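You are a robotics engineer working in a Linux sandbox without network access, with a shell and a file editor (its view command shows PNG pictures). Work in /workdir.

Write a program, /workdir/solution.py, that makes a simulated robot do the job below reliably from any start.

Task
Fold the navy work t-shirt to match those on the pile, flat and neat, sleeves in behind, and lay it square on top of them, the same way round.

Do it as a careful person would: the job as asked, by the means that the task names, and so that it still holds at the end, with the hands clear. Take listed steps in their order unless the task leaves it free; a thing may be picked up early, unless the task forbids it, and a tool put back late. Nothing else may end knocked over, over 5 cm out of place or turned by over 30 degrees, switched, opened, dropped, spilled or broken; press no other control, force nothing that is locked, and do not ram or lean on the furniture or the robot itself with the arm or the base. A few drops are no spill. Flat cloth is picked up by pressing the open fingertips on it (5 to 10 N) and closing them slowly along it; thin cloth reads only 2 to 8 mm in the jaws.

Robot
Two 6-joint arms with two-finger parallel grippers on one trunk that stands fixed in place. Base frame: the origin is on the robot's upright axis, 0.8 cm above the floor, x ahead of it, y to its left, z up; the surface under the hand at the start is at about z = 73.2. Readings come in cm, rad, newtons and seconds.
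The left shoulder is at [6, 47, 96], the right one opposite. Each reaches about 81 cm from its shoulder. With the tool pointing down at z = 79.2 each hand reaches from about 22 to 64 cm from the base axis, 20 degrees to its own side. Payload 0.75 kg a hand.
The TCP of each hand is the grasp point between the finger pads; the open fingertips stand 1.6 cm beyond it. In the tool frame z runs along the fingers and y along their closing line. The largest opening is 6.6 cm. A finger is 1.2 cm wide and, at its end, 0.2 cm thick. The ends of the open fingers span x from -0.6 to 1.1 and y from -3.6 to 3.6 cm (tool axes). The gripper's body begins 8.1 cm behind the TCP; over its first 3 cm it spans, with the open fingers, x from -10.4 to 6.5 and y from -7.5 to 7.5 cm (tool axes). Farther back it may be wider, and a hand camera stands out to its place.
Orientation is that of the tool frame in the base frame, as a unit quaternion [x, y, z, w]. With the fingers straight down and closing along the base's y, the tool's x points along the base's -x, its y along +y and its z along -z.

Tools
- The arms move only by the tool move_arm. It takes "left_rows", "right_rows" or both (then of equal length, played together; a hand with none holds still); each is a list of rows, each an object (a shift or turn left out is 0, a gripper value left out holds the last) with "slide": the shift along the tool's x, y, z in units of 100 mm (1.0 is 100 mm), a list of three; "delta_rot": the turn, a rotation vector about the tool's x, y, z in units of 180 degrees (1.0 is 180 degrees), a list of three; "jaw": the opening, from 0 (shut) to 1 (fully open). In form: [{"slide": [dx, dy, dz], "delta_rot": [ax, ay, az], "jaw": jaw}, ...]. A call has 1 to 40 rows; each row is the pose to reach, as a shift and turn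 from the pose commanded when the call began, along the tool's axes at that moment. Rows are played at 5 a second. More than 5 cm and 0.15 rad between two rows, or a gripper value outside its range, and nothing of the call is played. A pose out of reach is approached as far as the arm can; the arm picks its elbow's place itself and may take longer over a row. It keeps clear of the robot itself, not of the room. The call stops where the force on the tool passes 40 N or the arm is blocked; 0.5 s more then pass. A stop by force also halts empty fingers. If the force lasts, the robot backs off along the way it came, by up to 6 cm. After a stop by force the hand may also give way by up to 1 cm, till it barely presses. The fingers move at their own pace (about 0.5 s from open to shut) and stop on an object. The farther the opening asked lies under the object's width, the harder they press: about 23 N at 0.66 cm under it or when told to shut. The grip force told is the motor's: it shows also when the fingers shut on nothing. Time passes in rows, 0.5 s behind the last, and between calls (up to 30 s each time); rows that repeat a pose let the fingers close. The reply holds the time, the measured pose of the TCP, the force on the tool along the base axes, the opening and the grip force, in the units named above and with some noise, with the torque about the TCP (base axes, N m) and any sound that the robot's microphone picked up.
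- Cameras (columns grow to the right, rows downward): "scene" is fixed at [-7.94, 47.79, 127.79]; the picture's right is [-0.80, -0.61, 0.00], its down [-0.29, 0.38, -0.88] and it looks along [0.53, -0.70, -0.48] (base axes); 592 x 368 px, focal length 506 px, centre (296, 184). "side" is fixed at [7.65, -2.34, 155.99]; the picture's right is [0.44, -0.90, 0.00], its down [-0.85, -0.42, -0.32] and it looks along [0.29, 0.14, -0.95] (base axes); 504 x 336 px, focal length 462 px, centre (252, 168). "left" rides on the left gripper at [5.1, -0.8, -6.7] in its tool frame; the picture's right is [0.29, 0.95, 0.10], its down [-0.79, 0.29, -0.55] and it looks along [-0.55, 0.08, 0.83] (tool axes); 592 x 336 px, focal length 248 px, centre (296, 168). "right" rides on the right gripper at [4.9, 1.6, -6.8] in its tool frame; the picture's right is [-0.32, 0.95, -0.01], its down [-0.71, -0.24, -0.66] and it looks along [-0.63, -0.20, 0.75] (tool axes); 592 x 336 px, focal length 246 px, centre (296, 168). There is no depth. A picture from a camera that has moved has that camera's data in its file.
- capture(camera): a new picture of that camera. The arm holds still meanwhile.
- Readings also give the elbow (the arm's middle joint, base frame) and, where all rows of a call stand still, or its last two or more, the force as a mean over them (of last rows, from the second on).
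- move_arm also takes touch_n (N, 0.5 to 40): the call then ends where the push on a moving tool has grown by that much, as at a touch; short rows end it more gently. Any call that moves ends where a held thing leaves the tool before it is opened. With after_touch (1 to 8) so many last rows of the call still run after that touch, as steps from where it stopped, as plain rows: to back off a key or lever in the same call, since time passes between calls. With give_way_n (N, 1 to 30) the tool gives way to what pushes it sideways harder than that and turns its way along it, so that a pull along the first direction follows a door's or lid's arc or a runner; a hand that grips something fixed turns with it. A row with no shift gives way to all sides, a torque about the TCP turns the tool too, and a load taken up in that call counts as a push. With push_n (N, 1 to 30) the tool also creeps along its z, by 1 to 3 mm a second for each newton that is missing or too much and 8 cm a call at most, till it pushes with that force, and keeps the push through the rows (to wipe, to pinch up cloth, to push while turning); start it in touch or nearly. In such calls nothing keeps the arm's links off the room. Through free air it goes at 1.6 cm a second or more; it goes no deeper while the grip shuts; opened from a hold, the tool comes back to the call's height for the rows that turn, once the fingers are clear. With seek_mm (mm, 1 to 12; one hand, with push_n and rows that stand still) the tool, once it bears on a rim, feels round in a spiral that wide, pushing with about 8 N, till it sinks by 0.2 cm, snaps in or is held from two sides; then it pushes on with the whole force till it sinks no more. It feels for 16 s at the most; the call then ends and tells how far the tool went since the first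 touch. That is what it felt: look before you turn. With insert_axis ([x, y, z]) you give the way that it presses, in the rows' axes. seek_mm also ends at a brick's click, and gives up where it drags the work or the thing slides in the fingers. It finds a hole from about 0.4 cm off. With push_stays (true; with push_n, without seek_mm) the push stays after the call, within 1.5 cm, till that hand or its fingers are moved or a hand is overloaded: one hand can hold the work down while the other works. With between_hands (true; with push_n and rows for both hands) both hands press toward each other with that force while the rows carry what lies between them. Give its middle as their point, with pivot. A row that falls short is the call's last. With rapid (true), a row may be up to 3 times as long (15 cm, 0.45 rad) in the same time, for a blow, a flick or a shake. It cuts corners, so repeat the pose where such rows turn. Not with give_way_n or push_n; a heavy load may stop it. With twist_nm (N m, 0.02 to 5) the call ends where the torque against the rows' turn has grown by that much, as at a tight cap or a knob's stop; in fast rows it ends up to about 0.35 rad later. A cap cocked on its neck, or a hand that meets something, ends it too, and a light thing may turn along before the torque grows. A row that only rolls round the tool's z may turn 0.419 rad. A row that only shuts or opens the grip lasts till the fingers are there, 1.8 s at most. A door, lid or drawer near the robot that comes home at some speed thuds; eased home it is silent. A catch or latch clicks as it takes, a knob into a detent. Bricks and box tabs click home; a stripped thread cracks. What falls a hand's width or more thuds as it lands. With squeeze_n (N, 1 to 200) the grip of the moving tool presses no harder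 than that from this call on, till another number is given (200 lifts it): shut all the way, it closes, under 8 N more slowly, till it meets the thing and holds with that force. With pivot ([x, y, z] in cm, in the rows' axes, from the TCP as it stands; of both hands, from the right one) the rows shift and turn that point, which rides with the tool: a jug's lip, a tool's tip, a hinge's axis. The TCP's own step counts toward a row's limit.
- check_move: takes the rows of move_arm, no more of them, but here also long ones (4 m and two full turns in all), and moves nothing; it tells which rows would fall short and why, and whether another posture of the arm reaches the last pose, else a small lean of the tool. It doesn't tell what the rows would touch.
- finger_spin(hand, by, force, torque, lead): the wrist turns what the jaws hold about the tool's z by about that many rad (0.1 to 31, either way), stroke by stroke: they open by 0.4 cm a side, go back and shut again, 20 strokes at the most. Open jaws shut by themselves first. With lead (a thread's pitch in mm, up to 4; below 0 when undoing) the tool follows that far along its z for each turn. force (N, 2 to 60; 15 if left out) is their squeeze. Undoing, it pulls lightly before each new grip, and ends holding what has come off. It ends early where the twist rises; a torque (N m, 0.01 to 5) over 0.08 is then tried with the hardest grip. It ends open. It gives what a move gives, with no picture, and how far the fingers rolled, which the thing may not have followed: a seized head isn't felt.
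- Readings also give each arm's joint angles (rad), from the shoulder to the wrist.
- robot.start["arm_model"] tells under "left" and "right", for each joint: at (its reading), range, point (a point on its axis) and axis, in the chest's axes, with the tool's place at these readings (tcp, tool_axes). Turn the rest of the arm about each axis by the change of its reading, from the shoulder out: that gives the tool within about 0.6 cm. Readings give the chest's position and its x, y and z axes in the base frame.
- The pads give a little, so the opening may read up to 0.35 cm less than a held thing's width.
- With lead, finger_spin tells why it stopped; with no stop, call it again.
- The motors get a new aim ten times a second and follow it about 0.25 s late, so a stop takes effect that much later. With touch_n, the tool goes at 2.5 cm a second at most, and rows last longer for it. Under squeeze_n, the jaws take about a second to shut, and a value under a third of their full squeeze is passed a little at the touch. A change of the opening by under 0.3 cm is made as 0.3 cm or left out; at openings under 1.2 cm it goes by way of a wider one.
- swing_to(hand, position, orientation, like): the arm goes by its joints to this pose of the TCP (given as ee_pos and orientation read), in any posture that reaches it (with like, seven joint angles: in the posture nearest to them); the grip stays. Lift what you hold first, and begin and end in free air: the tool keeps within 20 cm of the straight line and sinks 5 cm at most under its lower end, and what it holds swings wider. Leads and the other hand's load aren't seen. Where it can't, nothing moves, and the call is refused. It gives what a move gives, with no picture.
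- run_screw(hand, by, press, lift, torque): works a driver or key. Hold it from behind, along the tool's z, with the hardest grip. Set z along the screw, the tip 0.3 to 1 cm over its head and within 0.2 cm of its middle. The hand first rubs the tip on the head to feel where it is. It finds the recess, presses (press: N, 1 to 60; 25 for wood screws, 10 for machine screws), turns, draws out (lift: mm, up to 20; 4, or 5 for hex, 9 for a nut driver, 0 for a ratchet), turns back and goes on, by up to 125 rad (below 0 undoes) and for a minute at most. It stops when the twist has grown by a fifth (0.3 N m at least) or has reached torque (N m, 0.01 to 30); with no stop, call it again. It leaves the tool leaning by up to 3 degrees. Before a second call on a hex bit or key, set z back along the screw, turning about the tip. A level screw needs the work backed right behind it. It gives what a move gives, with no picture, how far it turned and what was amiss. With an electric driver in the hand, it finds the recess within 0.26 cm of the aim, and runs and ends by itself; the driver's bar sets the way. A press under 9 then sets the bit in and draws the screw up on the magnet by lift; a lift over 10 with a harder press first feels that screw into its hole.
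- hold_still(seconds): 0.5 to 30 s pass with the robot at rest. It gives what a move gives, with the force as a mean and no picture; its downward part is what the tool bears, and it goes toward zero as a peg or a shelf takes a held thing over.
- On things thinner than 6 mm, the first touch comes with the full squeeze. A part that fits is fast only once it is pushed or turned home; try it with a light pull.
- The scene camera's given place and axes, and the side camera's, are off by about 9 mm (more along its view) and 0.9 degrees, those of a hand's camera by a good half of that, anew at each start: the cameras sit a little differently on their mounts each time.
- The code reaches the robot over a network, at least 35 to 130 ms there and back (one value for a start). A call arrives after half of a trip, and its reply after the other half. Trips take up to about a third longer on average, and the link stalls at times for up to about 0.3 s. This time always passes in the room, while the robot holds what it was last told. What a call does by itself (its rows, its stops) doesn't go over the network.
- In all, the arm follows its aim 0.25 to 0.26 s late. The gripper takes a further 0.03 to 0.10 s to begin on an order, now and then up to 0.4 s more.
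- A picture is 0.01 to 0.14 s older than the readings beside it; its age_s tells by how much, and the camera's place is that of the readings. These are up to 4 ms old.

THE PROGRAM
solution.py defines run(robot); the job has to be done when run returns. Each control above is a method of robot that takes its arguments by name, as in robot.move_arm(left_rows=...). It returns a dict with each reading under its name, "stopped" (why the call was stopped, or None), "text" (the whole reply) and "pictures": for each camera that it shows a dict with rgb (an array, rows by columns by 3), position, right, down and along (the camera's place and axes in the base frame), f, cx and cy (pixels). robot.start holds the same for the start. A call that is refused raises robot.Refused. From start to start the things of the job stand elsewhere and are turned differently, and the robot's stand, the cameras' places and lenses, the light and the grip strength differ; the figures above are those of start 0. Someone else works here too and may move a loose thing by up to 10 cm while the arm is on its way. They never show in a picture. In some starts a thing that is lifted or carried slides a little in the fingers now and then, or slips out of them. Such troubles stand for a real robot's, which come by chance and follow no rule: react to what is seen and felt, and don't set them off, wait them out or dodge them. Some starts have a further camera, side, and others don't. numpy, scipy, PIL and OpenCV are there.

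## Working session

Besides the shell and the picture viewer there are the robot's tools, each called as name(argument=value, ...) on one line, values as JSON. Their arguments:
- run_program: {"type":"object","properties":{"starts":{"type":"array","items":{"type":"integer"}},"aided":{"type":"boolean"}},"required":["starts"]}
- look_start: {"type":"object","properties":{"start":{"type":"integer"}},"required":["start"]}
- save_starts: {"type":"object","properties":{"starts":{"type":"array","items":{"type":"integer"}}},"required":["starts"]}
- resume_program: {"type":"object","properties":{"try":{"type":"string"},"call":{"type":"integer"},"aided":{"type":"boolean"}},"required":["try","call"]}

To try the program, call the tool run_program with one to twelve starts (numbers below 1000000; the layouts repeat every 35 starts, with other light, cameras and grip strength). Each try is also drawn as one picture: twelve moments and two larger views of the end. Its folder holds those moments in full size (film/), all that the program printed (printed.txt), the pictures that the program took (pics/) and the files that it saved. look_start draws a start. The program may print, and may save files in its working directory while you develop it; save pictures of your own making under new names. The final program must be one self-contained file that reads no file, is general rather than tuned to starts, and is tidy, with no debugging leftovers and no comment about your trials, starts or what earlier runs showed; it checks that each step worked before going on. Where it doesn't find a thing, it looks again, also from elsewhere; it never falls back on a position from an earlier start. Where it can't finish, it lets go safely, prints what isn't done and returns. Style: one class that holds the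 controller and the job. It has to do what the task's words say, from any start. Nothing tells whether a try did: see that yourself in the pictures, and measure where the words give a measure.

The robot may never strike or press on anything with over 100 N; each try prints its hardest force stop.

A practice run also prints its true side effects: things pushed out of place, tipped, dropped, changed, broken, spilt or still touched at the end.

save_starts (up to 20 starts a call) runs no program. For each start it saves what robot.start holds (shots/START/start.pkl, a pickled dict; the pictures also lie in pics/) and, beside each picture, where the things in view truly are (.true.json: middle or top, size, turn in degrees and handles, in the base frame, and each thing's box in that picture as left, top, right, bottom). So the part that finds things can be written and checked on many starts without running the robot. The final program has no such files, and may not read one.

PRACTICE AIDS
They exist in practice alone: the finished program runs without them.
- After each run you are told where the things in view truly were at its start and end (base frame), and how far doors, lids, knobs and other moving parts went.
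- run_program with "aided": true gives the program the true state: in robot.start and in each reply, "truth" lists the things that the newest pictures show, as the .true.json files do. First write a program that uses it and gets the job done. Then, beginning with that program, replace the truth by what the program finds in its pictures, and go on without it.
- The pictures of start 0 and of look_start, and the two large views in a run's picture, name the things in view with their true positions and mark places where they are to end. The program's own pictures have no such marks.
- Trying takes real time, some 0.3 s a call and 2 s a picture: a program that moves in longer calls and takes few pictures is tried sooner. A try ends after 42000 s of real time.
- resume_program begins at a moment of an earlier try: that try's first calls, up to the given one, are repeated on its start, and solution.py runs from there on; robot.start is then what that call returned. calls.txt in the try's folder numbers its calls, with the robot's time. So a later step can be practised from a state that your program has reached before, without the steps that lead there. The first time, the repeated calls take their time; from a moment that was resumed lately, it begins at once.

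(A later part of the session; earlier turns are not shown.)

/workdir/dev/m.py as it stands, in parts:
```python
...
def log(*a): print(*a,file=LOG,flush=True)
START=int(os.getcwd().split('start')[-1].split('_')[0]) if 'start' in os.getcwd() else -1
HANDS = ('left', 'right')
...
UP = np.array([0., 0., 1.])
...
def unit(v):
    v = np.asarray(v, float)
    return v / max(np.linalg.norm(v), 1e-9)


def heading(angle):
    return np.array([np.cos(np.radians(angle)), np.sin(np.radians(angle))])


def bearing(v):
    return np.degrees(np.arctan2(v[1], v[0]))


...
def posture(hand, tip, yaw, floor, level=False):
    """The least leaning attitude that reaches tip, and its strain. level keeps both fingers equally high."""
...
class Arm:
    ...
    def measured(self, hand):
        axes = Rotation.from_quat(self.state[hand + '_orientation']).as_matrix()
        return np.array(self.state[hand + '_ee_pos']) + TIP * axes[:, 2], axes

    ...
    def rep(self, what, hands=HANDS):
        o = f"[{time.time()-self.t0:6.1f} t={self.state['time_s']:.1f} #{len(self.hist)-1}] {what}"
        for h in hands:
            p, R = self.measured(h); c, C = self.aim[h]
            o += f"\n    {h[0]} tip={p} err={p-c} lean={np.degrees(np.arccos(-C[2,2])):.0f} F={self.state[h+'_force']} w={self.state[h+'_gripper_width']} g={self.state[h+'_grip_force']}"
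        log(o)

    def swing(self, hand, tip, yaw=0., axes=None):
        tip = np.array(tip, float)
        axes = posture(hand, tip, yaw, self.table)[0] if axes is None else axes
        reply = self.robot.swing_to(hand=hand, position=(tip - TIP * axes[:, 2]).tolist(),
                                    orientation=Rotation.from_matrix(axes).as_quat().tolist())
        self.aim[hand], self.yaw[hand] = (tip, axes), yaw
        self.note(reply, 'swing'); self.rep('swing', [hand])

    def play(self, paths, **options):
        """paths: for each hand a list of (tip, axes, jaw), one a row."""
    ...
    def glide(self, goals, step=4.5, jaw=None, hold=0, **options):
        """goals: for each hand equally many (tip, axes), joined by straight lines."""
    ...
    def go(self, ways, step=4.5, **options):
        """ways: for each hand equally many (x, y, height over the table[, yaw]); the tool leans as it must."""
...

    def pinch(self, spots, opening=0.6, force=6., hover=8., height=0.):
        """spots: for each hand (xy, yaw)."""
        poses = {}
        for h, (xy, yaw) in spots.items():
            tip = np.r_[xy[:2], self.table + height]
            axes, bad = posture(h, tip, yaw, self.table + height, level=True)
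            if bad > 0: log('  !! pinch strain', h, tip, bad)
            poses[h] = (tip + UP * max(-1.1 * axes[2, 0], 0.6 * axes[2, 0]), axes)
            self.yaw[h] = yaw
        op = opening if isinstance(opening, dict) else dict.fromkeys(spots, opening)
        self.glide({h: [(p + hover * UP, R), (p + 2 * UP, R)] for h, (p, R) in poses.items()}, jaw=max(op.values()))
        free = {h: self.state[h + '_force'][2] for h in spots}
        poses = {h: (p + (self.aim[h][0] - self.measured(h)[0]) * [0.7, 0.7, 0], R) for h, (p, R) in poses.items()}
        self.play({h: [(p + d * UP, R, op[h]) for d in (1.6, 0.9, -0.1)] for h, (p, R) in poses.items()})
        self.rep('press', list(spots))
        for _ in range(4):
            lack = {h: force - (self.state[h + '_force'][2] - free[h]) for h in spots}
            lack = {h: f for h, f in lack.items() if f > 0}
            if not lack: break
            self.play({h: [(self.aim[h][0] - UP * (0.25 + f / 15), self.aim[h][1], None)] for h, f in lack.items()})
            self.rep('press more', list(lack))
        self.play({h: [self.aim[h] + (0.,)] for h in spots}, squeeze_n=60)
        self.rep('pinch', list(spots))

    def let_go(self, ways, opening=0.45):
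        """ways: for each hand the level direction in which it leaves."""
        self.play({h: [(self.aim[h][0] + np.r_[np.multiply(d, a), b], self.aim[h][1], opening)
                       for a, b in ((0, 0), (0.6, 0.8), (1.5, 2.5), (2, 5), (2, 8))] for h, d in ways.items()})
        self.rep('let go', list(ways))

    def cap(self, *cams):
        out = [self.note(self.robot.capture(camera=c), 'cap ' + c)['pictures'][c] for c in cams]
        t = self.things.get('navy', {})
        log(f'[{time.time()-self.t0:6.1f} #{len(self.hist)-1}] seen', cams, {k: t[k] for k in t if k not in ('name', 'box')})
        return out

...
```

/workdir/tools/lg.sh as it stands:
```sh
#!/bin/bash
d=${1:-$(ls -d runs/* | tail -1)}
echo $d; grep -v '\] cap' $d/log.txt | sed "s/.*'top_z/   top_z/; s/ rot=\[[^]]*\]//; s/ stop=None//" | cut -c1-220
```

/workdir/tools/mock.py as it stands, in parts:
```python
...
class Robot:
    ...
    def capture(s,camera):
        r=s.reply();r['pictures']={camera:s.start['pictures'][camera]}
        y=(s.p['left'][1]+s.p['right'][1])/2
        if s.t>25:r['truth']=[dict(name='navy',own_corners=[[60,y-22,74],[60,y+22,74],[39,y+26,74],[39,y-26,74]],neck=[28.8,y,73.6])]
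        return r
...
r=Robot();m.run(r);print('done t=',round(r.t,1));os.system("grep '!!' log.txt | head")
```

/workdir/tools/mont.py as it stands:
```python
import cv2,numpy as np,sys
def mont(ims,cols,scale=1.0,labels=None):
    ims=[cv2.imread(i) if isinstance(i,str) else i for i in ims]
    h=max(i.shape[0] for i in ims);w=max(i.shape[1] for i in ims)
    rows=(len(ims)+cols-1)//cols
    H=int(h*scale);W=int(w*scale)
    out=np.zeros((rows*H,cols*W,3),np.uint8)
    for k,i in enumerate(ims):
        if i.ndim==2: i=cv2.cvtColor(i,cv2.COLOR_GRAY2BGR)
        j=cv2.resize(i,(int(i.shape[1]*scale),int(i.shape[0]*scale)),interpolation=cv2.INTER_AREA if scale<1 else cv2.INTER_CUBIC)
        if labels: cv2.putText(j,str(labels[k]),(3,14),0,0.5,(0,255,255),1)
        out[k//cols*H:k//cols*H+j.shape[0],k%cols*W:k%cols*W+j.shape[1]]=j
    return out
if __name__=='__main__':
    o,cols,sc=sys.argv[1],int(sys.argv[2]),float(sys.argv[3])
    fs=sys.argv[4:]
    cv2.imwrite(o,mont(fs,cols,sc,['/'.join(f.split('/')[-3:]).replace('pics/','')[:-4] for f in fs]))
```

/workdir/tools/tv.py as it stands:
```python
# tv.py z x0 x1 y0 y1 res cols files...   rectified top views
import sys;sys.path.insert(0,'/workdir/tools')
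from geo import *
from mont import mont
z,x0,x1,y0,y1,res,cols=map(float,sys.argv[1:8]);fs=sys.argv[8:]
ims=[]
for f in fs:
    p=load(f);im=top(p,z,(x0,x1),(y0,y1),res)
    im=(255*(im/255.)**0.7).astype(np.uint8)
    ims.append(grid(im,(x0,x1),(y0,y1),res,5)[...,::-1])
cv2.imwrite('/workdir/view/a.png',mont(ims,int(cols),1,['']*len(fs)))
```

View /workdir/view/a.png

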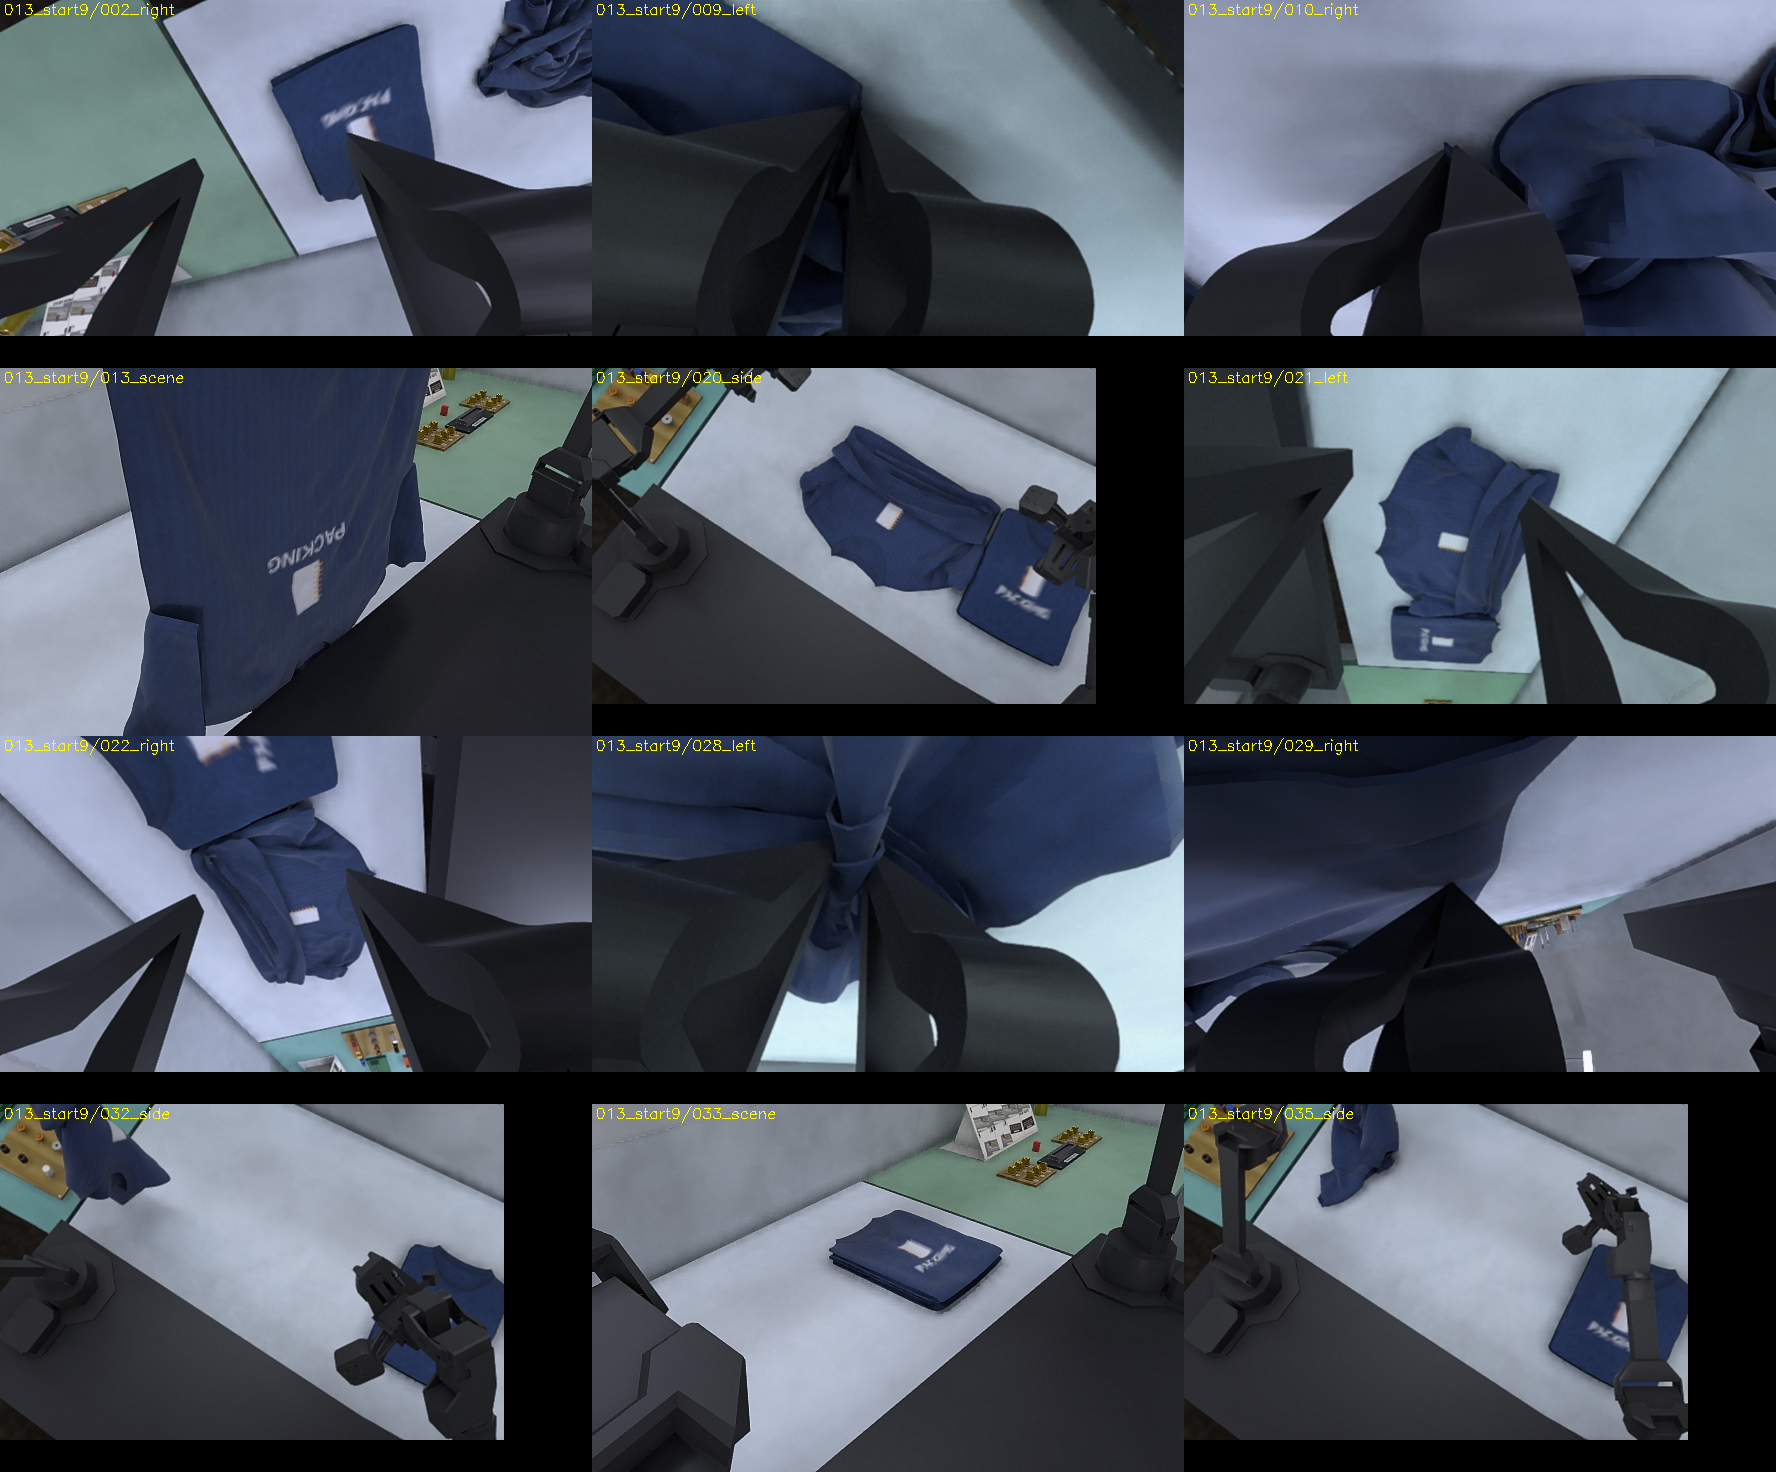

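```bash
cd /workdir && for s in 10 30; do tools/lg.sh runs/013_start$s | cut -c1-200 | sed -n '/#15\]/,/#25\]/p'; done; python3 tools/mont.py view/a.png 3 1 $(for s in 10 30; do ls runs/013_start$s/pics/*.png | grep -v /000_ | sed -n '5p;8p;9p'; done)
```

```text
[ 212.9 t=28.6 #15] glide
    l tip=[ 42.15  31.63 111.51] err=[ 0.15 -0.37 -1.59] lean=0 F=[0.5, 0.5, -1.9] w=6.61 g=0.0
    r tip=[ 42.25 -31.67 111.34] err=[ 0.25  0.33 -1.76] lean=0 F=[-0.3, 0.7, -2.8] w=6.58 g=0.0
   top_z': 76.9, 'own_corners': [[60.3, -22.5, 76.9], [59.6, 22.5, 74.8], [38.8, 26.3, 75.1], [41.8, -25.1, 73.2]], 'lies_open': 0.53, 'neck': [28.7, -0.3, 73.3]}
[ 216.0 t=32.3 #19] glide
    l tip=[58.34 14.37 85.94] err=[-0.4   0.57 -1.16] lean=14 F=[-5.1, 3.2, -0.1] w=6.61 g=0.1
    r tip=[30.17 13.25 85.79] err=[-0.03 -0.75 -1.31] lean=22 F=[-2.5, -9.3, -0.3] w=6.58 g=0.0
[ 221.6 t=33.8 #20] glide
    l tip=[58.42 14.02 74.82] err=[-0.32  0.22 -0.67] lean=21 F=[0.3, -0.2, 2.2] w=6.61 g=0.1
    r tip=[29.75 13.71 74.49] err=[-0.45 -0.29 -0.99] lean=20 F=[0.4, 1.4, 1.6] w=6.58 g=0.0
[ 237.4 t=35.0 #21] press
    l tip=[58.9  13.57 74.12] err=[-0.07 -0.08  0.73] lean=21 F=[-6.2, 3.6, 14.8] w=6.61 g=0.0
    r tip=[30.06 14.28 73.47] err=[-0.46  0.08  0.1 ] lean=20 F=[-3.7, -7.5, 10.4] w=3.97 g=0.0
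[ 330.7 t=40.6 #22] pinch
    l tip=[58.83 12.94 74.15] err=[-0.14 -0.71  0.76] lean=21 F=[-3.4, -0.2, 11.8] w=0.64 g=12.4
    r tip=[30.85 14.12 73.3 ] err=[ 0.33 -0.08 -0.08] lean=20 F=[-1.9, -6.2, 7.4] w=0.0 g=25.2
   top_z': 77.3, 'own_corners': [[60.3, -22.6, 76.9], [60.5, 20.9, 75.7], [40.2, 25.9, 75.1], [41.8, -25.1, 73.2]], 'lies_open': 0.53, 'neck': [28.7, 0.1, 73.3]}
[ 412.9 t=46.7 #25] glide
[ 214.1 t=28.9 #15] glide
    l tip=[ 42.24  32.76 112.23] err=[ 0.24 -0.49 -1.47] lean=0 F=[0.5, -0.8, -2.8] w=6.61 g=0.0
    r tip=[ 42.23 -30.4  112.2 ] err=[ 0.23  0.35 -1.5 ] lean=0 F=[0.1, 0.6, -2.6] w=6.61 g=0.1
   top_z': 80.1, 'own_corners': [[60.9, -20.7, 77.4], [59.0, 23.1, 75.2], [46.3, 25.9, 74.0], [40.6, -23.3, 76.7]], 'lies_open': 0.52, 'neck': [26.9, -1.4, 73.8]}
[ 217.3 t=32.2 #19] glide
    l tip=[58.5  15.68 86.33] err=[-0.38  0.68 -1.37] lean=12 F=[-8.3, 4.8, -0.5] w=6.61 g=0.1
    r tip=[28.22 12.43 86.26] err=[-0.18 -0.47 -1.44] lean=18 F=[-1.8, -8.7, -0.9] w=6.61 g=0.1
[ 221.9 t=33.6 #20] glide
    l tip=[58.6  15.29 75.21] err=[-0.28  0.29 -0.83] lean=18 F=[1.2, -1.4, 2.0] w=3.99 g=0.0
    r tip=[27.94 12.72 75.22] err=[-0.46 -0.18 -0.77] lean=15 F=[1.7, 0.7, 1.1] w=3.99 g=0.0
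[ 241.4 t=34.8 #21] press
    l tip=[58.97 14.96 74.22] err=[-0.11  0.17  0.28] lean=18 F=[-7.8, 4.7, 12.1] w=3.99 g=0.1
    r tip=[28.25 13.2  74.19] err=[-0.48  0.17  0.31] lean=15 F=[-3.5, -7.2, 11.1] w=3.99 g=0.2
[ 281.2 t=37.0 #22] pinch
    l tip=[59.12 14.56 74.23] err=[ 0.04 -0.24  0.29] lean=18 F=[-0.3, -0.5, 12.4] w=0.32 g=33.1
    r tip=[29.01 13.06 74.11] err=[0.29 0.03 0.22] lean=15 F=[-1.7, -5.5, 9.5] w=0.0 g=25.5
   top_z': 80.1, 'own_corners': [[60.9, -20.7, 77.4], [59.6, 21.3, 76.3], [46.7, 25.9, 73.9], [40.6, -23.3, 76.7]], 'lies_open': 0.51, 'neck': [26.8, -1.3, 73.8]}
[ 367.1 t=43.1 #25] glide
```

View /workdir/view/a.png

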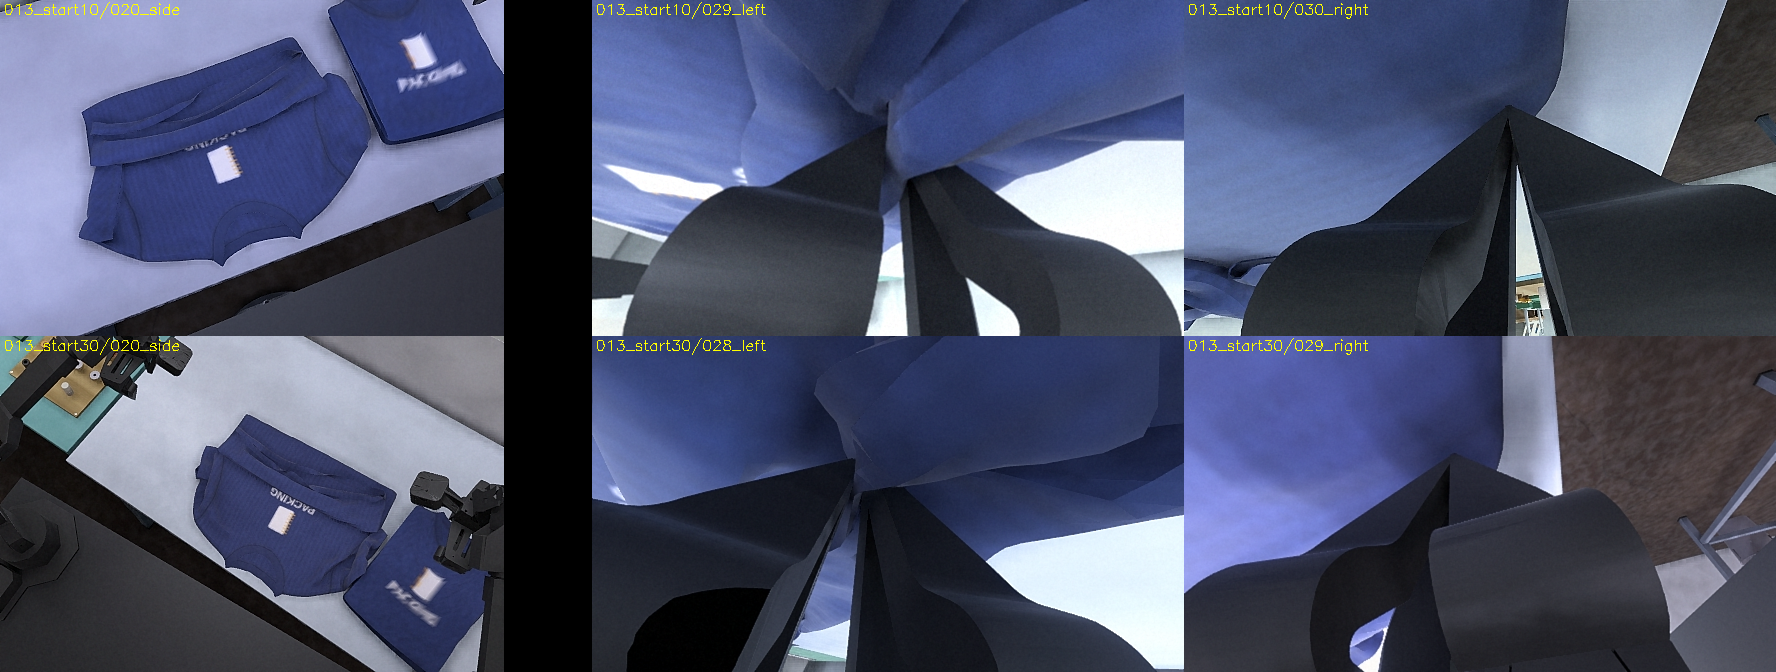

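```bash
cd /workdir
python3 - <<'E'
s=open('dev/m.py').read()
s=s.replace("np.arccos(-C[2,2])","np.arccos(min(1,-C[2,2]))")
s=s.replace("def pinch(self, spots, opening=0.6, force=6., hover=8., height=0.):","def pinch(self, spots, opening=0.6, force=5., hover=8., height=0., push=False):")
s=s.replace("""        self.play({h: [(p + d * UP, R, op[h]) for d in (1.6, 0.9, -0.1)] for h, (p, R) in poses.items()})
""","""        if push:
            self.play({h: [(p + d * UP, R, op[h]) for d in (1.6, 1.2)] for h, (p, R) in poses.items()})
            self.play({h: [(p + 1.2 * UP, R, j) for j in (None,)*5+(0.,)] for h, (p, R) in poses.items()}, push_n=6, squeeze_n=60)
            self.rep('push', list(spots)); log([l for l in self.state['text'].split('\\n') if not l.startswith(('left_','right_','chest'))])
            for h in spots: self.aim[h] = (self.aim[h][0] + self.aim[h][1][:,2]*(self.aim[h][0][2]-self.measured(h)[0][2]), self.aim[h][1])
            return
        self.play({h: [(p + d * UP, R, op[h]) for d in (1.6, 0.9, 0.15)] for h, (p, R) in poses.items()})
""")
open('dev/m.py','w').write(s)
E
cat > dev/e10.py <<'E'
def run(robot):
    b=Arm(robot)
    t=b.things['navy'];b.table=zt=t['centre'][2]-1.7
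    c=np.array(t['own_corners'])[:,:2];m=np.array(t['centre'])[:2]
    pl={5:-19,9:-17,10:-28,30:-22}[START];push=START in(5,10)
    def held():
        if min(b.state[h+'_gripper_width'] for h in HANDS)<0.08: b.cap('left','right');raise RuntimeError('empty')
    b.swing('right',[35,-10,90]);b.swing('left',[35,25,90])
    u=unit(c[1]-c[0]);v=np.array([u[1],-u[0]]);yw=bearing(v)
    b.pinch({'left':(c[1]+1.5*v-0.6*u,yw),'right':(c[0]+1.5*v+0.6*u,yw)},push=push);held()
    o=np.array([27,-7]);ax=12;A=heading(ax);B=heading(ax+90)
    def both(pts,w,**k): b.go(dict(left=[(*(o+s*A+w*B),z,ax) for s,z in pts],right=[(*(o+s*A-w*B),max(z,6.5),ax) for s,z in pts]),**k)
    both([(7,35),(2,70),(-7,72)],22.3,hold=2)
    both([(-3,69),(13,58),(31,41),(12,24),(37,2),(38,1.2)],21.8,step=3.5)
    b.let_go({'left':(0.5,0.5),'right':(0.5,-0.5)})
    b.go(dict(left=[(45,25,35,-60)],right=[(35,-20,35,40)]),jaw=1);b.cap('side','left','right')
    t=b.things['navy'];c=np.array(t['own_corners'])[:,:2];nk=np.array(t['neck'][:2])
    sh=nk+2.7*A+14.3*B;hem=c[1]+8.7*unit(c[0]-c[1])-1.8*A
    op={5:0.55,9:1.,30:0.55,10:1.}[START]
    b.go(dict(left=[(*hem,12,5)],right=[(*sh,12,20)]))
    b.pinch({'left':(hem,5),'right':(sh,20)},opening=dict(left=op,right=0.55),push=push);held();b.cap('left','right')
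    yr=pl+7;L=62.5;mid=np.array([30,yr+L/2]);m0=(sh+hem)/2
    W=[(m0+(mid-m0)*f,l,an,z) for f,l,an,z in((0.2,46,25,18),(0.6,58,58,42),(1,L,90,57))]
    b.go(dict(left=[(*(q+l/2*heading(an)),z,an) for q,l,an,z in W],right=[(*(q-l/2*heading(an)),z,an) for q,l,an,z in W]),hold=3)
    b.cap('side','scene','right');held()
    def both(pts,**k): b.go(dict(left=[(x,yr+L,z) for x,z in pts],right=[(x,yr,z) for x,z in pts]),**k)
    both([(33,54),(62,29)],step=3.5);b.cap('side','scene')
    both([(57,27),(32,2.5),(30.5,1.2)],step=3);b.cap('side','right')
    b.let_go({'left':(0,0.7),'right':(0,-0.7)})
    b.go(dict(left=[(42,mid[1]+32,40,90)],right=[(42,mid[1]-35,40,90)]),jaw=1);b.cap('side','scene','right')
E
cat dev/m.py dev/e10.py > solution.py; for s in 5 9; do python3 tools/mock.py $s 2>&1 | tail -12; done
```

```text
  !! pinch strain right [28.47 17.05 73.4 ] 9.41016746946558
unreachable right [ 69.1 -21.7  89.3] [0.38 1.08 0.   0.41 0.01 1.2  0.17] 60.25526970840278
unreachable right [27.4 16.7 77.3] [ 1.44  1.26  0.    0.58 -0.83  1.03  1.44] 59.46137963231586
unreachable right [27.4 16.7 76.9] [ 1.44  1.27  0.    0.58 -0.84  1.03  1.44] 59.49512641087913
unreachable right [27.4 16.7 76.5] [ 1.44  1.28  0.    0.57 -0.84  1.03  1.44] 59.531541770011174
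unreachable right [27.4 16.7 76.5] [ 1.44  1.28  0.    0.57 -0.84  1.03  1.44] 59.531541770011174
unreachable right [27.4 16.7 76.5] [ 1.44  1.28  0.    0.57 -0.84  1.03  1.44] 59.531541770011174
unreachable right [27.4 16.7 76.5] [ 1.44  1.28  0.    0.57 -0.84  1.03  1.44] 59.531541770011174
unreachable right [27.4 16.7 76.5] [ 1.44  1.28  0.    0.57 -0.84  1.03  1.44] 59.531541770011174
unreachable right [27.4 16.7 76.5] [ 1.44  1.28  0.    0.57 -0.84  1.03  1.44] 59.531541770011174
unreachable right [27.4 16.7 76.5] [ 1.44  1.28  0.    0.57 -0.84  1.03  1.44] 59.531541770011174
done t= 48.8
unreachable right [51.4 35.  75.3] None 83.65789278908504
unreachable right [51.4 35.  74.7] None 83.70780112214034
unreachable right [51.4 35.  74.7] None 83.70780112214034
unreachable right [50.3 34.1 75.3] None 81.12147451078285
unreachable right [49.1 33.2 75.9] None 78.66065573561644
unreachable right [48.  32.4 76.4] None 76.34401419998227
unreachable right [46.9 31.5 77. ] None 74.18911361661273
unreachable right [45.8 30.7 77.5] None 72.2119261848435
unreachable right [42.7 28.8 78.9] None 67.9406333508526
unreachable right [39.7 26.9 80.2] None 63.92704891998255
unreachable right [36.7 25.2 81.7] None 61.26130052804958
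done t= 50.7
```

```bash
cd /workdir && python3 - <<'E'
s=open('tools/mock.py').read()
s=s.replace("if s.t>25:r['truth']=[dict(name='navy',own_corners=[[60,y-22,74],[60,y+22,74],[39,y+26,74],[39,y-26,74]],neck=[28.8,y,73.6])]","if s.t>20:r['truth']=[dict(name='navy',own_corners=[[68,-21,74],[59,23,74],[39,y+26,74],[39,y-26,74]],neck=[30,-6.4,73.6])]")
open('tools/mock.py','w').write(s)
s=open('dev/m.py').read()
a=s.index("        self.play({h: [(self.aim[h][0] + np.r_[np.multiply");b=s.index("        self.rep('let go'")
s=s[:a]+"""        goals = {}
        for h, way in ways.items():
            tip, axes = self.aim[h]
            end = tip + np.r_[np.multiply(way, 2), 8]
            goals[h] = [(tip, axes), (tip + np.r_[np.multiply(way, 0.6), 0.8], axes), (tip + np.r_[way, 2.5], axes),
                        (end, posture(h, end, self.yaw[h], self.table)[0])]
        self.glide(goals, jaw=opening)
"""+s[b:].replace("        self.rep('let go', list(ways))\n","")
open('dev/m.py','w').write(s)
E
cat dev/m.py dev/e10.py > solution.py; for s in 5 9 10 30; do python3 tools/mock.py $s 2>&1 | tail -12; done
```

```text
done t= 47.4
done t= 45.6
done t= 46.6
done t= 45.4
```

run_program(starts=[5,9,10,30], aided=true)

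```text
start 5: the program ran to its end; ended at 58 s after 33 calls; force stops 0; side effects: none; picture: runs/014_start5/film.png
truly, at the start (base frame, cm): navy work t-shirt middle [47.8, 12.5, 75.1], its own corners (two of the hem, then the upper outer ends) [[32.1, 0.7, 73.6], [36.1, 30.1, 73.8], [59.4, 33.8, 73.8], [46.3, -6.5, 75.8]], the middle of its top edge [61.5, 13.4, 74.2], 31% lying open
truly, at the end (base frame, cm): navy work t-shirt middle [41.6, 18.4, 74.1], its own corners (two of the hem, then the upper outer ends) [[49.9, 50.0, 73.6], [30.9, 45.1, 73.6], [46.1, 0.8, 73.9], [35.1, 4.5, 73.5]], the middle of its top edge [42.4, -11.8, 73.6], 52% lying open

start 9: the program crashed; ended at 38 s after 19 calls; force stops 0; side effects: work tee is still touched; picture: runs/014_start9/film.png
truly, at the start (base frame, cm): navy work t-shirt middle [41.7, 12.8, 74.9], its own corners (two of the hem, then the upper outer ends) [[34.5, -5.5, 73.4], [22.4, 21.6, 73.6], [40.2, 37.0, 73.7], [50.4, -4.1, 75.6]], the middle of its top edge [52.8, 20.8, 74.0], 32% lying open; folded work t-shirt middle [52.0, -32.7, 76.1], turned -82.0 degrees; folded work t-shirt middle [52.5, -33.0, 74.1], turned -84.0 degrees
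truly, at the end (base frame, cm): navy work t-shirt middle [49.2, -2.1, 74.9], its own corners (two of the hem, then the upper outer ends) [[72.7, -18.6, 74.7], [64.1, 19.1, 74.3], [38.0, 22.9, 73.3], [42.2, -25.3, 77.2]], the middle of its top edge [27.6, -3.4, 73.4], 54% lying open
Traceback (most recent call last):
  File "solution.py", line 236, in run
    b.pinch({'left':(hem,5),'right':(sh,20)},opening=dict(left=op,right=0.55),push=push);held();b.cap('left','right')
                                                                                         ~~~~^^
  File "solution.py", line 222, in held
    if min(b.state[h+'_gripper_width'] for h in HANDS)<0.08: b.cap('left','right');raise RuntimeError('empty')
                                                                                   ^^^^^^^^^^^^^^^^^^^^^^^^^^^
RuntimeError: empty

start 10: the program ran to its end; ended at 57 s after 33 calls; force stops 0; side effects: none; picture: runs/014_start10/film.png
truly, at the start (base frame, cm): navy work t-shirt middle [48.0, 0.9, 74.8], its own corners (two of the hem, then the upper outer ends) [[30.6, -8.3, 73.3], [39.1, 20.2, 73.5], [62.7, 20.2, 73.6], [43.6, -17.6, 75.5]], the middle of its top edge [61.6, -0.3, 73.9], 31% lying open; folded work t-shirt middle [53.2, -44.4, 76.0], turned -94.0 degrees; folded work t-shirt middle [53.7, -45.6, 74.0], turned -96.0 degrees
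truly, at the end (base frame, cm): navy work t-shirt middle [42.2, 9.8, 73.8], its own corners (two of the hem, then the upper outer ends) [[55.1, 44.1, 73.3], [27.7, 38.3, 73.3], [46.5, -8.1, 73.7], [35.2, -4.1, 73.2]], the middle of its top edge [44.1, -20.4, 73.3], 54% lying open; folded work t-shirt middle [53.2, -44.4, 76.0], turned -94.0 degrees; punch comb middle [57.7, 62.2, 76.7], turned -91.0 degrees

start 30: the program ran to its end; ended at 54 s after 33 calls; force stops 0; side effects: none; picture: runs/014_start30/film.png
truly, at the start (base frame, cm): navy work t-shirt middle [46.3, 2.4, 75.4], its own corners (two of the hem, then the upper outer ends) [[33.7, -12.7, 73.8], [30.8, 16.9, 74.1], [52.6, 25.9, 74.1], [49.2, -16.4, 76.1]], the middle of its top edge [59.4, 6.5, 74.5], 32% lying open; folded work t-shirt middle [46.8, -39.6, 76.6], turned -102.0 degrees; folded work t-shirt middle [47.0, -40.8, 74.6], turned -105.0 degrees
truly, at the end (base frame, cm): navy work t-shirt middle [44.8, 10.2, 74.6], its own corners (two of the hem, then the upper outer ends) [[46.9, 39.9, 73.9], [37.8, 43.1, 73.8], [48.7, -7.0, 74.2], [38.5, -6.2, 73.8]], the middle of its top edge [43.0, -18.8, 73.8], 52% lying open; folded work t-shirt middle [46.8, -39.6, 76.6], turned -102.0 degrees
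```

```bash
cd /workdir; tools/lg.sh runs/014_start5 | cut -c1-260 | grep -v swing | sed -n '5,200p' | grep -v "^   top_z" | sed 's/ g=.*//' | head -40; python3 tools/mont.py view/a.png 4 0.9 $(for s in 5 10 30; do ls runs/014_start$s/pics/*side.png | grep -v /000_ | sed -n '1p;2p;3p;5p'; done)
```

```text
    l tip=[37.16 29.16 75.45] err=[-0.34 -0.14  0.05] lean=0 F=[1.1, -0.7, 1.1] w=3.99
    r tip=[33.45  0.4  74.6 ] err=[-0.22 -0.69 -0.8 ] lean=0 F=[-2.5, -5.5, 1.7] w=3.99
[  45.7 t=7.5 #5] push
    l tip=[37.33 29.33 73.59] err=[-0.42 -0.07 -1.01] lean=0 F=[-3.1, -0.4, 10.1] w=0.23
    r tip=[33.82  1.22 73.75] err=[-0.01 -0.36 -0.85] lean=0 F=[-2.1, -4.2, 6.0] w=0.34
['time_s: 7.5', "left joints allow a turn about the tool's z of: [3.316, -2.618]", "right joints allow a turn about the tool's z of: [1.745, -4.189]"]
[ 131.7 t=14.2 #6] glide
    l tip=[ 15.66  12.64 144.53] err=[ 0.15 -0.72 -0.87] lean=70 F=[0.5, 0.1, -5.2] w=0.23
    r tip=[ 24.99 -29.97 145.42] err=[0.2  0.29 0.02] lean=66 F=[0.6, 1.1, 4.5] w=0.3
[ 232.9 t=22.1 #7] glide
    l tip=[58.85 22.13 73.85] err=[-0.79 -0.09 -0.75] lean=2 F=[-7.0, 2.9, 3.8] w=0.23
    r tip=[ 67.5  -19.88  78.73] err=[-1.2   0.54 -1.17] lean=26 F=[-9.0, -4.0, 1.4] w=0.3
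[ 275.8 t=24.7 #8] glide
    l tip=[59.75 23.23 80.09] err=[-0.89  0.01 -2.51] lean=4 F=[5.8, -3.3, -1.8] w=3.0
    r tip=[ 68.93 -21.19  85.34] err=[-0.77  0.23 -2.56] lean=32 F=[7.8, 4.0, 0.2] w=3.0
[ 277.3 t=27.3 #9] glide
    l tip=[ 45.46  25.32 106.82] err=[ 0.46  0.32 -1.58] lean=0 F=[0.2, -0.9, -1.5] w=6.61
    r tip=[ 35.55 -19.51 107.75] err=[ 0.55  0.49 -0.65] lean=0 F=[3.9, 3.9, 1.8] w=6.61
[ 280.7 t=30.5 #13] glide
    l tip=[57.87 14.23 84.62] err=[-0.11  0.46 -0.78] lean=12 F=[0.3, 0.7, 1.1] w=6.61
    r tip=[29.94  5.24 84.53] err=[-0.13 -0.71 -0.87] lean=2 F=[-3.5, -7.9, -0.9] w=6.61
[ 285.6 t=31.7 #14] glide
    l tip=[57.4  14.32 75.11] err=[-0.57  0.55 -0.48] lean=10 F=[0.4, -0.5, 0.9] w=3.61
    r tip=[30.08  5.57 75.04] err=[ 0.01 -0.38 -0.36] lean=0 F=[0.8, 0.9, 1.1] w=3.61
[ 426.2 t=39.2 #16] push
    l tip=[58.35 13.62 73.79] err=[-0.03  0.24 -1.  ] lean=10 F=[4.9, -3.4, 8.2] w=0.3
    r tip=[30.06  6.03 73.81] err=[ 0.   -0.19 -0.79] lean=0 F=[-0.7, -2.1, 8.5] w=0.34
['time_s: 39.2', "left joints allow a turn about the tool's z of: [3.665, -2.269]", "right joints allow a turn about the tool's z of: [2.269, -3.84]"]
[ 478.9 t=45.0 #19] glide
    l tip=[ 30.47  49.89 129.91] err=[ 0.47 -0.61 -0.49] lean=24 F=[-0.2, -3.6, -4.3] w=0.27
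    r tip=[ 29.67 -10.81 129.07] err=[-0.33  1.19 -1.33] lean=40 F=[-0.2, 4.7, 0.2] w=0.34
[ 504.4 t=48.7 #23] glide
    l tip=[ 61.76  49.69 102.05] err=[-0.24 -0.81 -0.35] lean=12 F=[0.7, -2.0, 1.0] w=0.27
    r tip=[ 60.65 -10.72 100.89] err=[-1.35  1.28 -1.51] lean=36 F=[-6.8, -2.2, -2.7] w=0.34
[ 539.9 t=52.4 #26] glide
    l tip=[30.34 49.97 75.01] err=[-0.16 -0.53  0.41] lean=0 F=[1.2, -5.5, 2.3] w=0.27
    r tip=[ 30.22 -11.45  74.47] err=[-0.28  0.55 -0.13] lean=0 F=[1.4, 6.2, 0.7] w=0.34
[ 575.3 t=55.4 #29] glide
    l tip=[29.71 51.8  82.3 ] err=[-0.79 -0.1  -0.3 ] lean=0 F=[-0.2, -0.3, -2.1] w=2.96
    r tip=[ 29.77 -13.67  81.21] err=[-0.73 -0.27 -1.39] lean=0 F=[0.5, 2.9, -1.5] w=2.96
```

View /workdir/view/a.png

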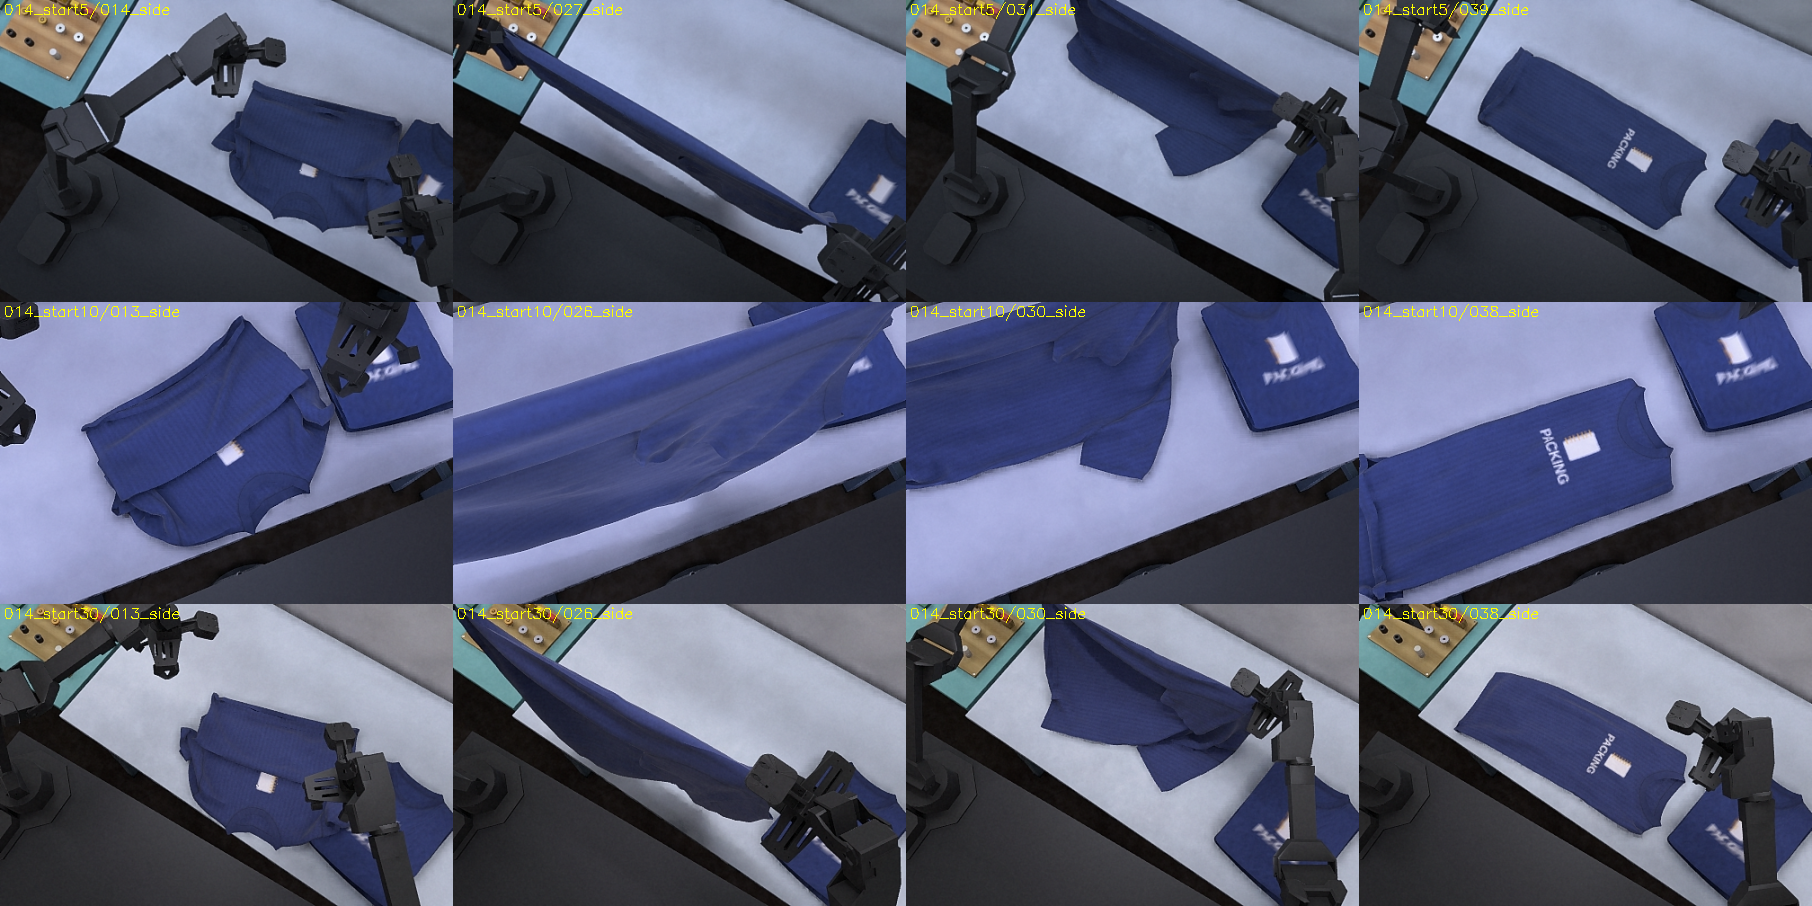

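```bash
cd /workdir
python3 tools/tv.py 74.2 20 70 -30 60 0.1 1 runs/014_start5/pics/039_side.png runs/014_start10/pics/038_side.png runs/014_start30/pics/038_side.png; for s in 9 30; do tools/lg.sh runs/014_start$s | cut -c1-260 | sed -n '/#9\]/,/#2[0-3]\]/p'; done
```

```text
[ 224.3 t=25.4 #9] glide
    l tip=[ 45.26  25.2  106.45] err=[ 0.26  0.2  -1.75] lean=0 F=[0.8, -1.3, -1.8] w=6.61 g=0.1
    r tip=[ 35.49 -19.96 107.23] err=[ 0.49  0.04 -0.97] lean=0 F=[4.5, 2.2, 1.9] w=6.55 g=0.0
   top_z': 79.8, 'own_corners': [[71.8, -19.9, 74.2], [62.4, 22.3, 74.3], [37.8, 22.8, 73.3], [42.2, -25.3, 77.2]], 'lies_open': 0.53, 'neck': [28.0, -5.1, 73.4]}
[ 227.2 t=28.7 #13] glide
    l tip=[62.19 13.97 83.91] err=[-0.34  0.54 -1.29] lean=22 F=[-6.9, 5.1, -0.7] w=6.61 g=0.0
    r tip=[27.68  8.88 84.01] err=[ 0.01 -0.57 -1.19] lean=8 F=[-2.1, -6.0, 0.5] w=6.55 g=0.1
  !! pinch strain right [27.67  9.45 73.2 ] 0.6141641240819915
[ 229.7 t=30.1 #14] glide
    l tip=[62.14 13.67 74.76] err=[-0.39  0.23 -0.92] lean=26 F=[-0.8, 0.4, 1.3] w=6.61 g=0.1
    r tip=[27.7   8.97 74.61] err=[ 0.03 -0.48 -0.72] lean=7 F=[0.3, 2.0, 1.1] w=6.55 g=0.0
[ 245.4 t=31.4 #15] press
    l tip=[62.61 13.44 73.54] err=[-0.2   0.17 -0.3 ] lean=26 F=[-5.0, 4.0, 6.1] w=6.59 g=0.0
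    r tip=[27.98  9.4  73.53] err=[ 0.33 -0.38  0.05] lean=7 F=[-2.1, -8.3, 11.1] w=3.67 g=0.7
[ 262.6 t=32.2 #16] press more
    l tip=[62.68 13.35 73.53] err=[-0.12  0.08 -0.04] lean=26 F=[-2.6, 2.6, 6.5] w=6.59 g=0.0
[ 371.7 t=37.8 #17] pinch
    l tip=[62.75 13.31 73.51] err=[-0.06  0.04 -0.06] lean=26 F=[-1.5, 0.4, 6.3] w=0.65 g=3.6
    r tip=[28.01  9.54 73.46] err=[ 0.36 -0.25 -0.02] lean=7 F=[-0.9, -4.8, 9.0] w=0.0 g=21.7
   top_z': 80.3, 'own_corners': [[72.7, -18.6, 74.7], [64.1, 19.1, 74.3], [38.0, 22.9, 73.3], [42.2, -25.3, 77.2]], 'lies_open': 0.54, 'neck': [27.6, -3.4, 73.4]}
[ 223.9 t=25.1 #9] glide
    l tip=[ 45.36  25.32 106.98] err=[ 0.36  0.32 -1.72] lean=0 F=[0.6, 0.7, -1.5] w=6.61 g=0.0
    r tip=[ 35.38 -20.02 107.65] err=[ 0.38 -0.02 -1.05] lean=0 F=[3.1, 2.7, 1.2] w=6.58 g=0.1
   top_z': 81.3, 'own_corners': [[68.2, -22.1, 75.9], [57.5, 22.1, 74.6], [39.5, 20.9, 73.9], [39.1, -28.9, 79.3]], 'lies_open': 0.52, 'neck': [26.7, -9.5, 73.8]}
[ 226.8 t=28.4 #13] glide
    l tip=[57.48 13.75 84.46] err=[-0.31  0.48 -1.24] lean=12 F=[-6.2, 4.3, -0.7] w=6.61 g=0.0
    r tip=[26.4   4.42 84.6 ] err=[ 0.04 -0.63 -1.1 ] lean=0 F=[-2.1, -6.4, -0.5] w=6.58 g=0.1
[ 229.4 t=29.6 #14] glide
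    l tip=[57.57 13.46 75.14] err=[-0.22  0.19 -0.77] lean=11 F=[-0.2, 0.8, 1.3] w=3.6 g=0.1
    r tip=[26.09  4.62 75.11] err=[-0.28 -0.43 -0.64] lean=4 F=[0.9, 0.8, 1.1] w=3.57 g=0.1
[ 243.8 t=30.8 #15] press
    l tip=[57.8  13.36 74.15] err=[-0.14  0.22  0.09] lean=11 F=[-7.7, 6.4, 10.3] w=3.6 g=0.0
    r tip=[26.21  4.96 73.8 ] err=[-0.36 -0.39 -0.1 ] lean=4 F=[-2.8, -6.7, 8.8] w=3.6 g=0.4
[ 345.9 t=36.4 #16] pinch
    l tip=[58.09 13.25 74.11] err=[0.15 0.11 0.05] lean=11 F=[-0.5, 0.1, 11.6] w=0.56 g=3.8
    r tip=[26.3   5.13 73.79] err=[-0.26 -0.22 -0.1 ] lean=4 F=[-0.3, -2.0, 8.5] w=0.32 g=25.6
   top_z': 81.3, 'own_corners': [[68.0, -21.9, 75.9], [58.7, 20.4, 75.0], [39.5, 20.9, 73.9], [39.0, -28.8, 79.2]], 'lies_open': 0.51, 'neck': [26.3, -7.8, 73.8]}
[ 422.8 t=42.2 #19] glide
    l tip=[ 30.38  47.46 130.04] err=[ 0.38 -0.04 -0.66] lean=24 F=[0.6, -1.8, 0.1] w=0.21 g=32.7
    r tip=[ 30.08 -14.43 129.69] err=[ 0.08  0.57 -1.01] lean=38 F=[3.1, 4.8, 5.8] w=0.32 g=24.4
   top_z': 131.2, 'own_corners': [[30.1, 40.3, 93.3], [29.0, 45.4, 121.2], [27.0, -7.0, 110.0], [32.7, -7.1, 81.4]], 'lies_open': 0.16, 'neck': [30.1, -17.5, 117.7]}
[ 447.8 t=46.0 #23] glide
```

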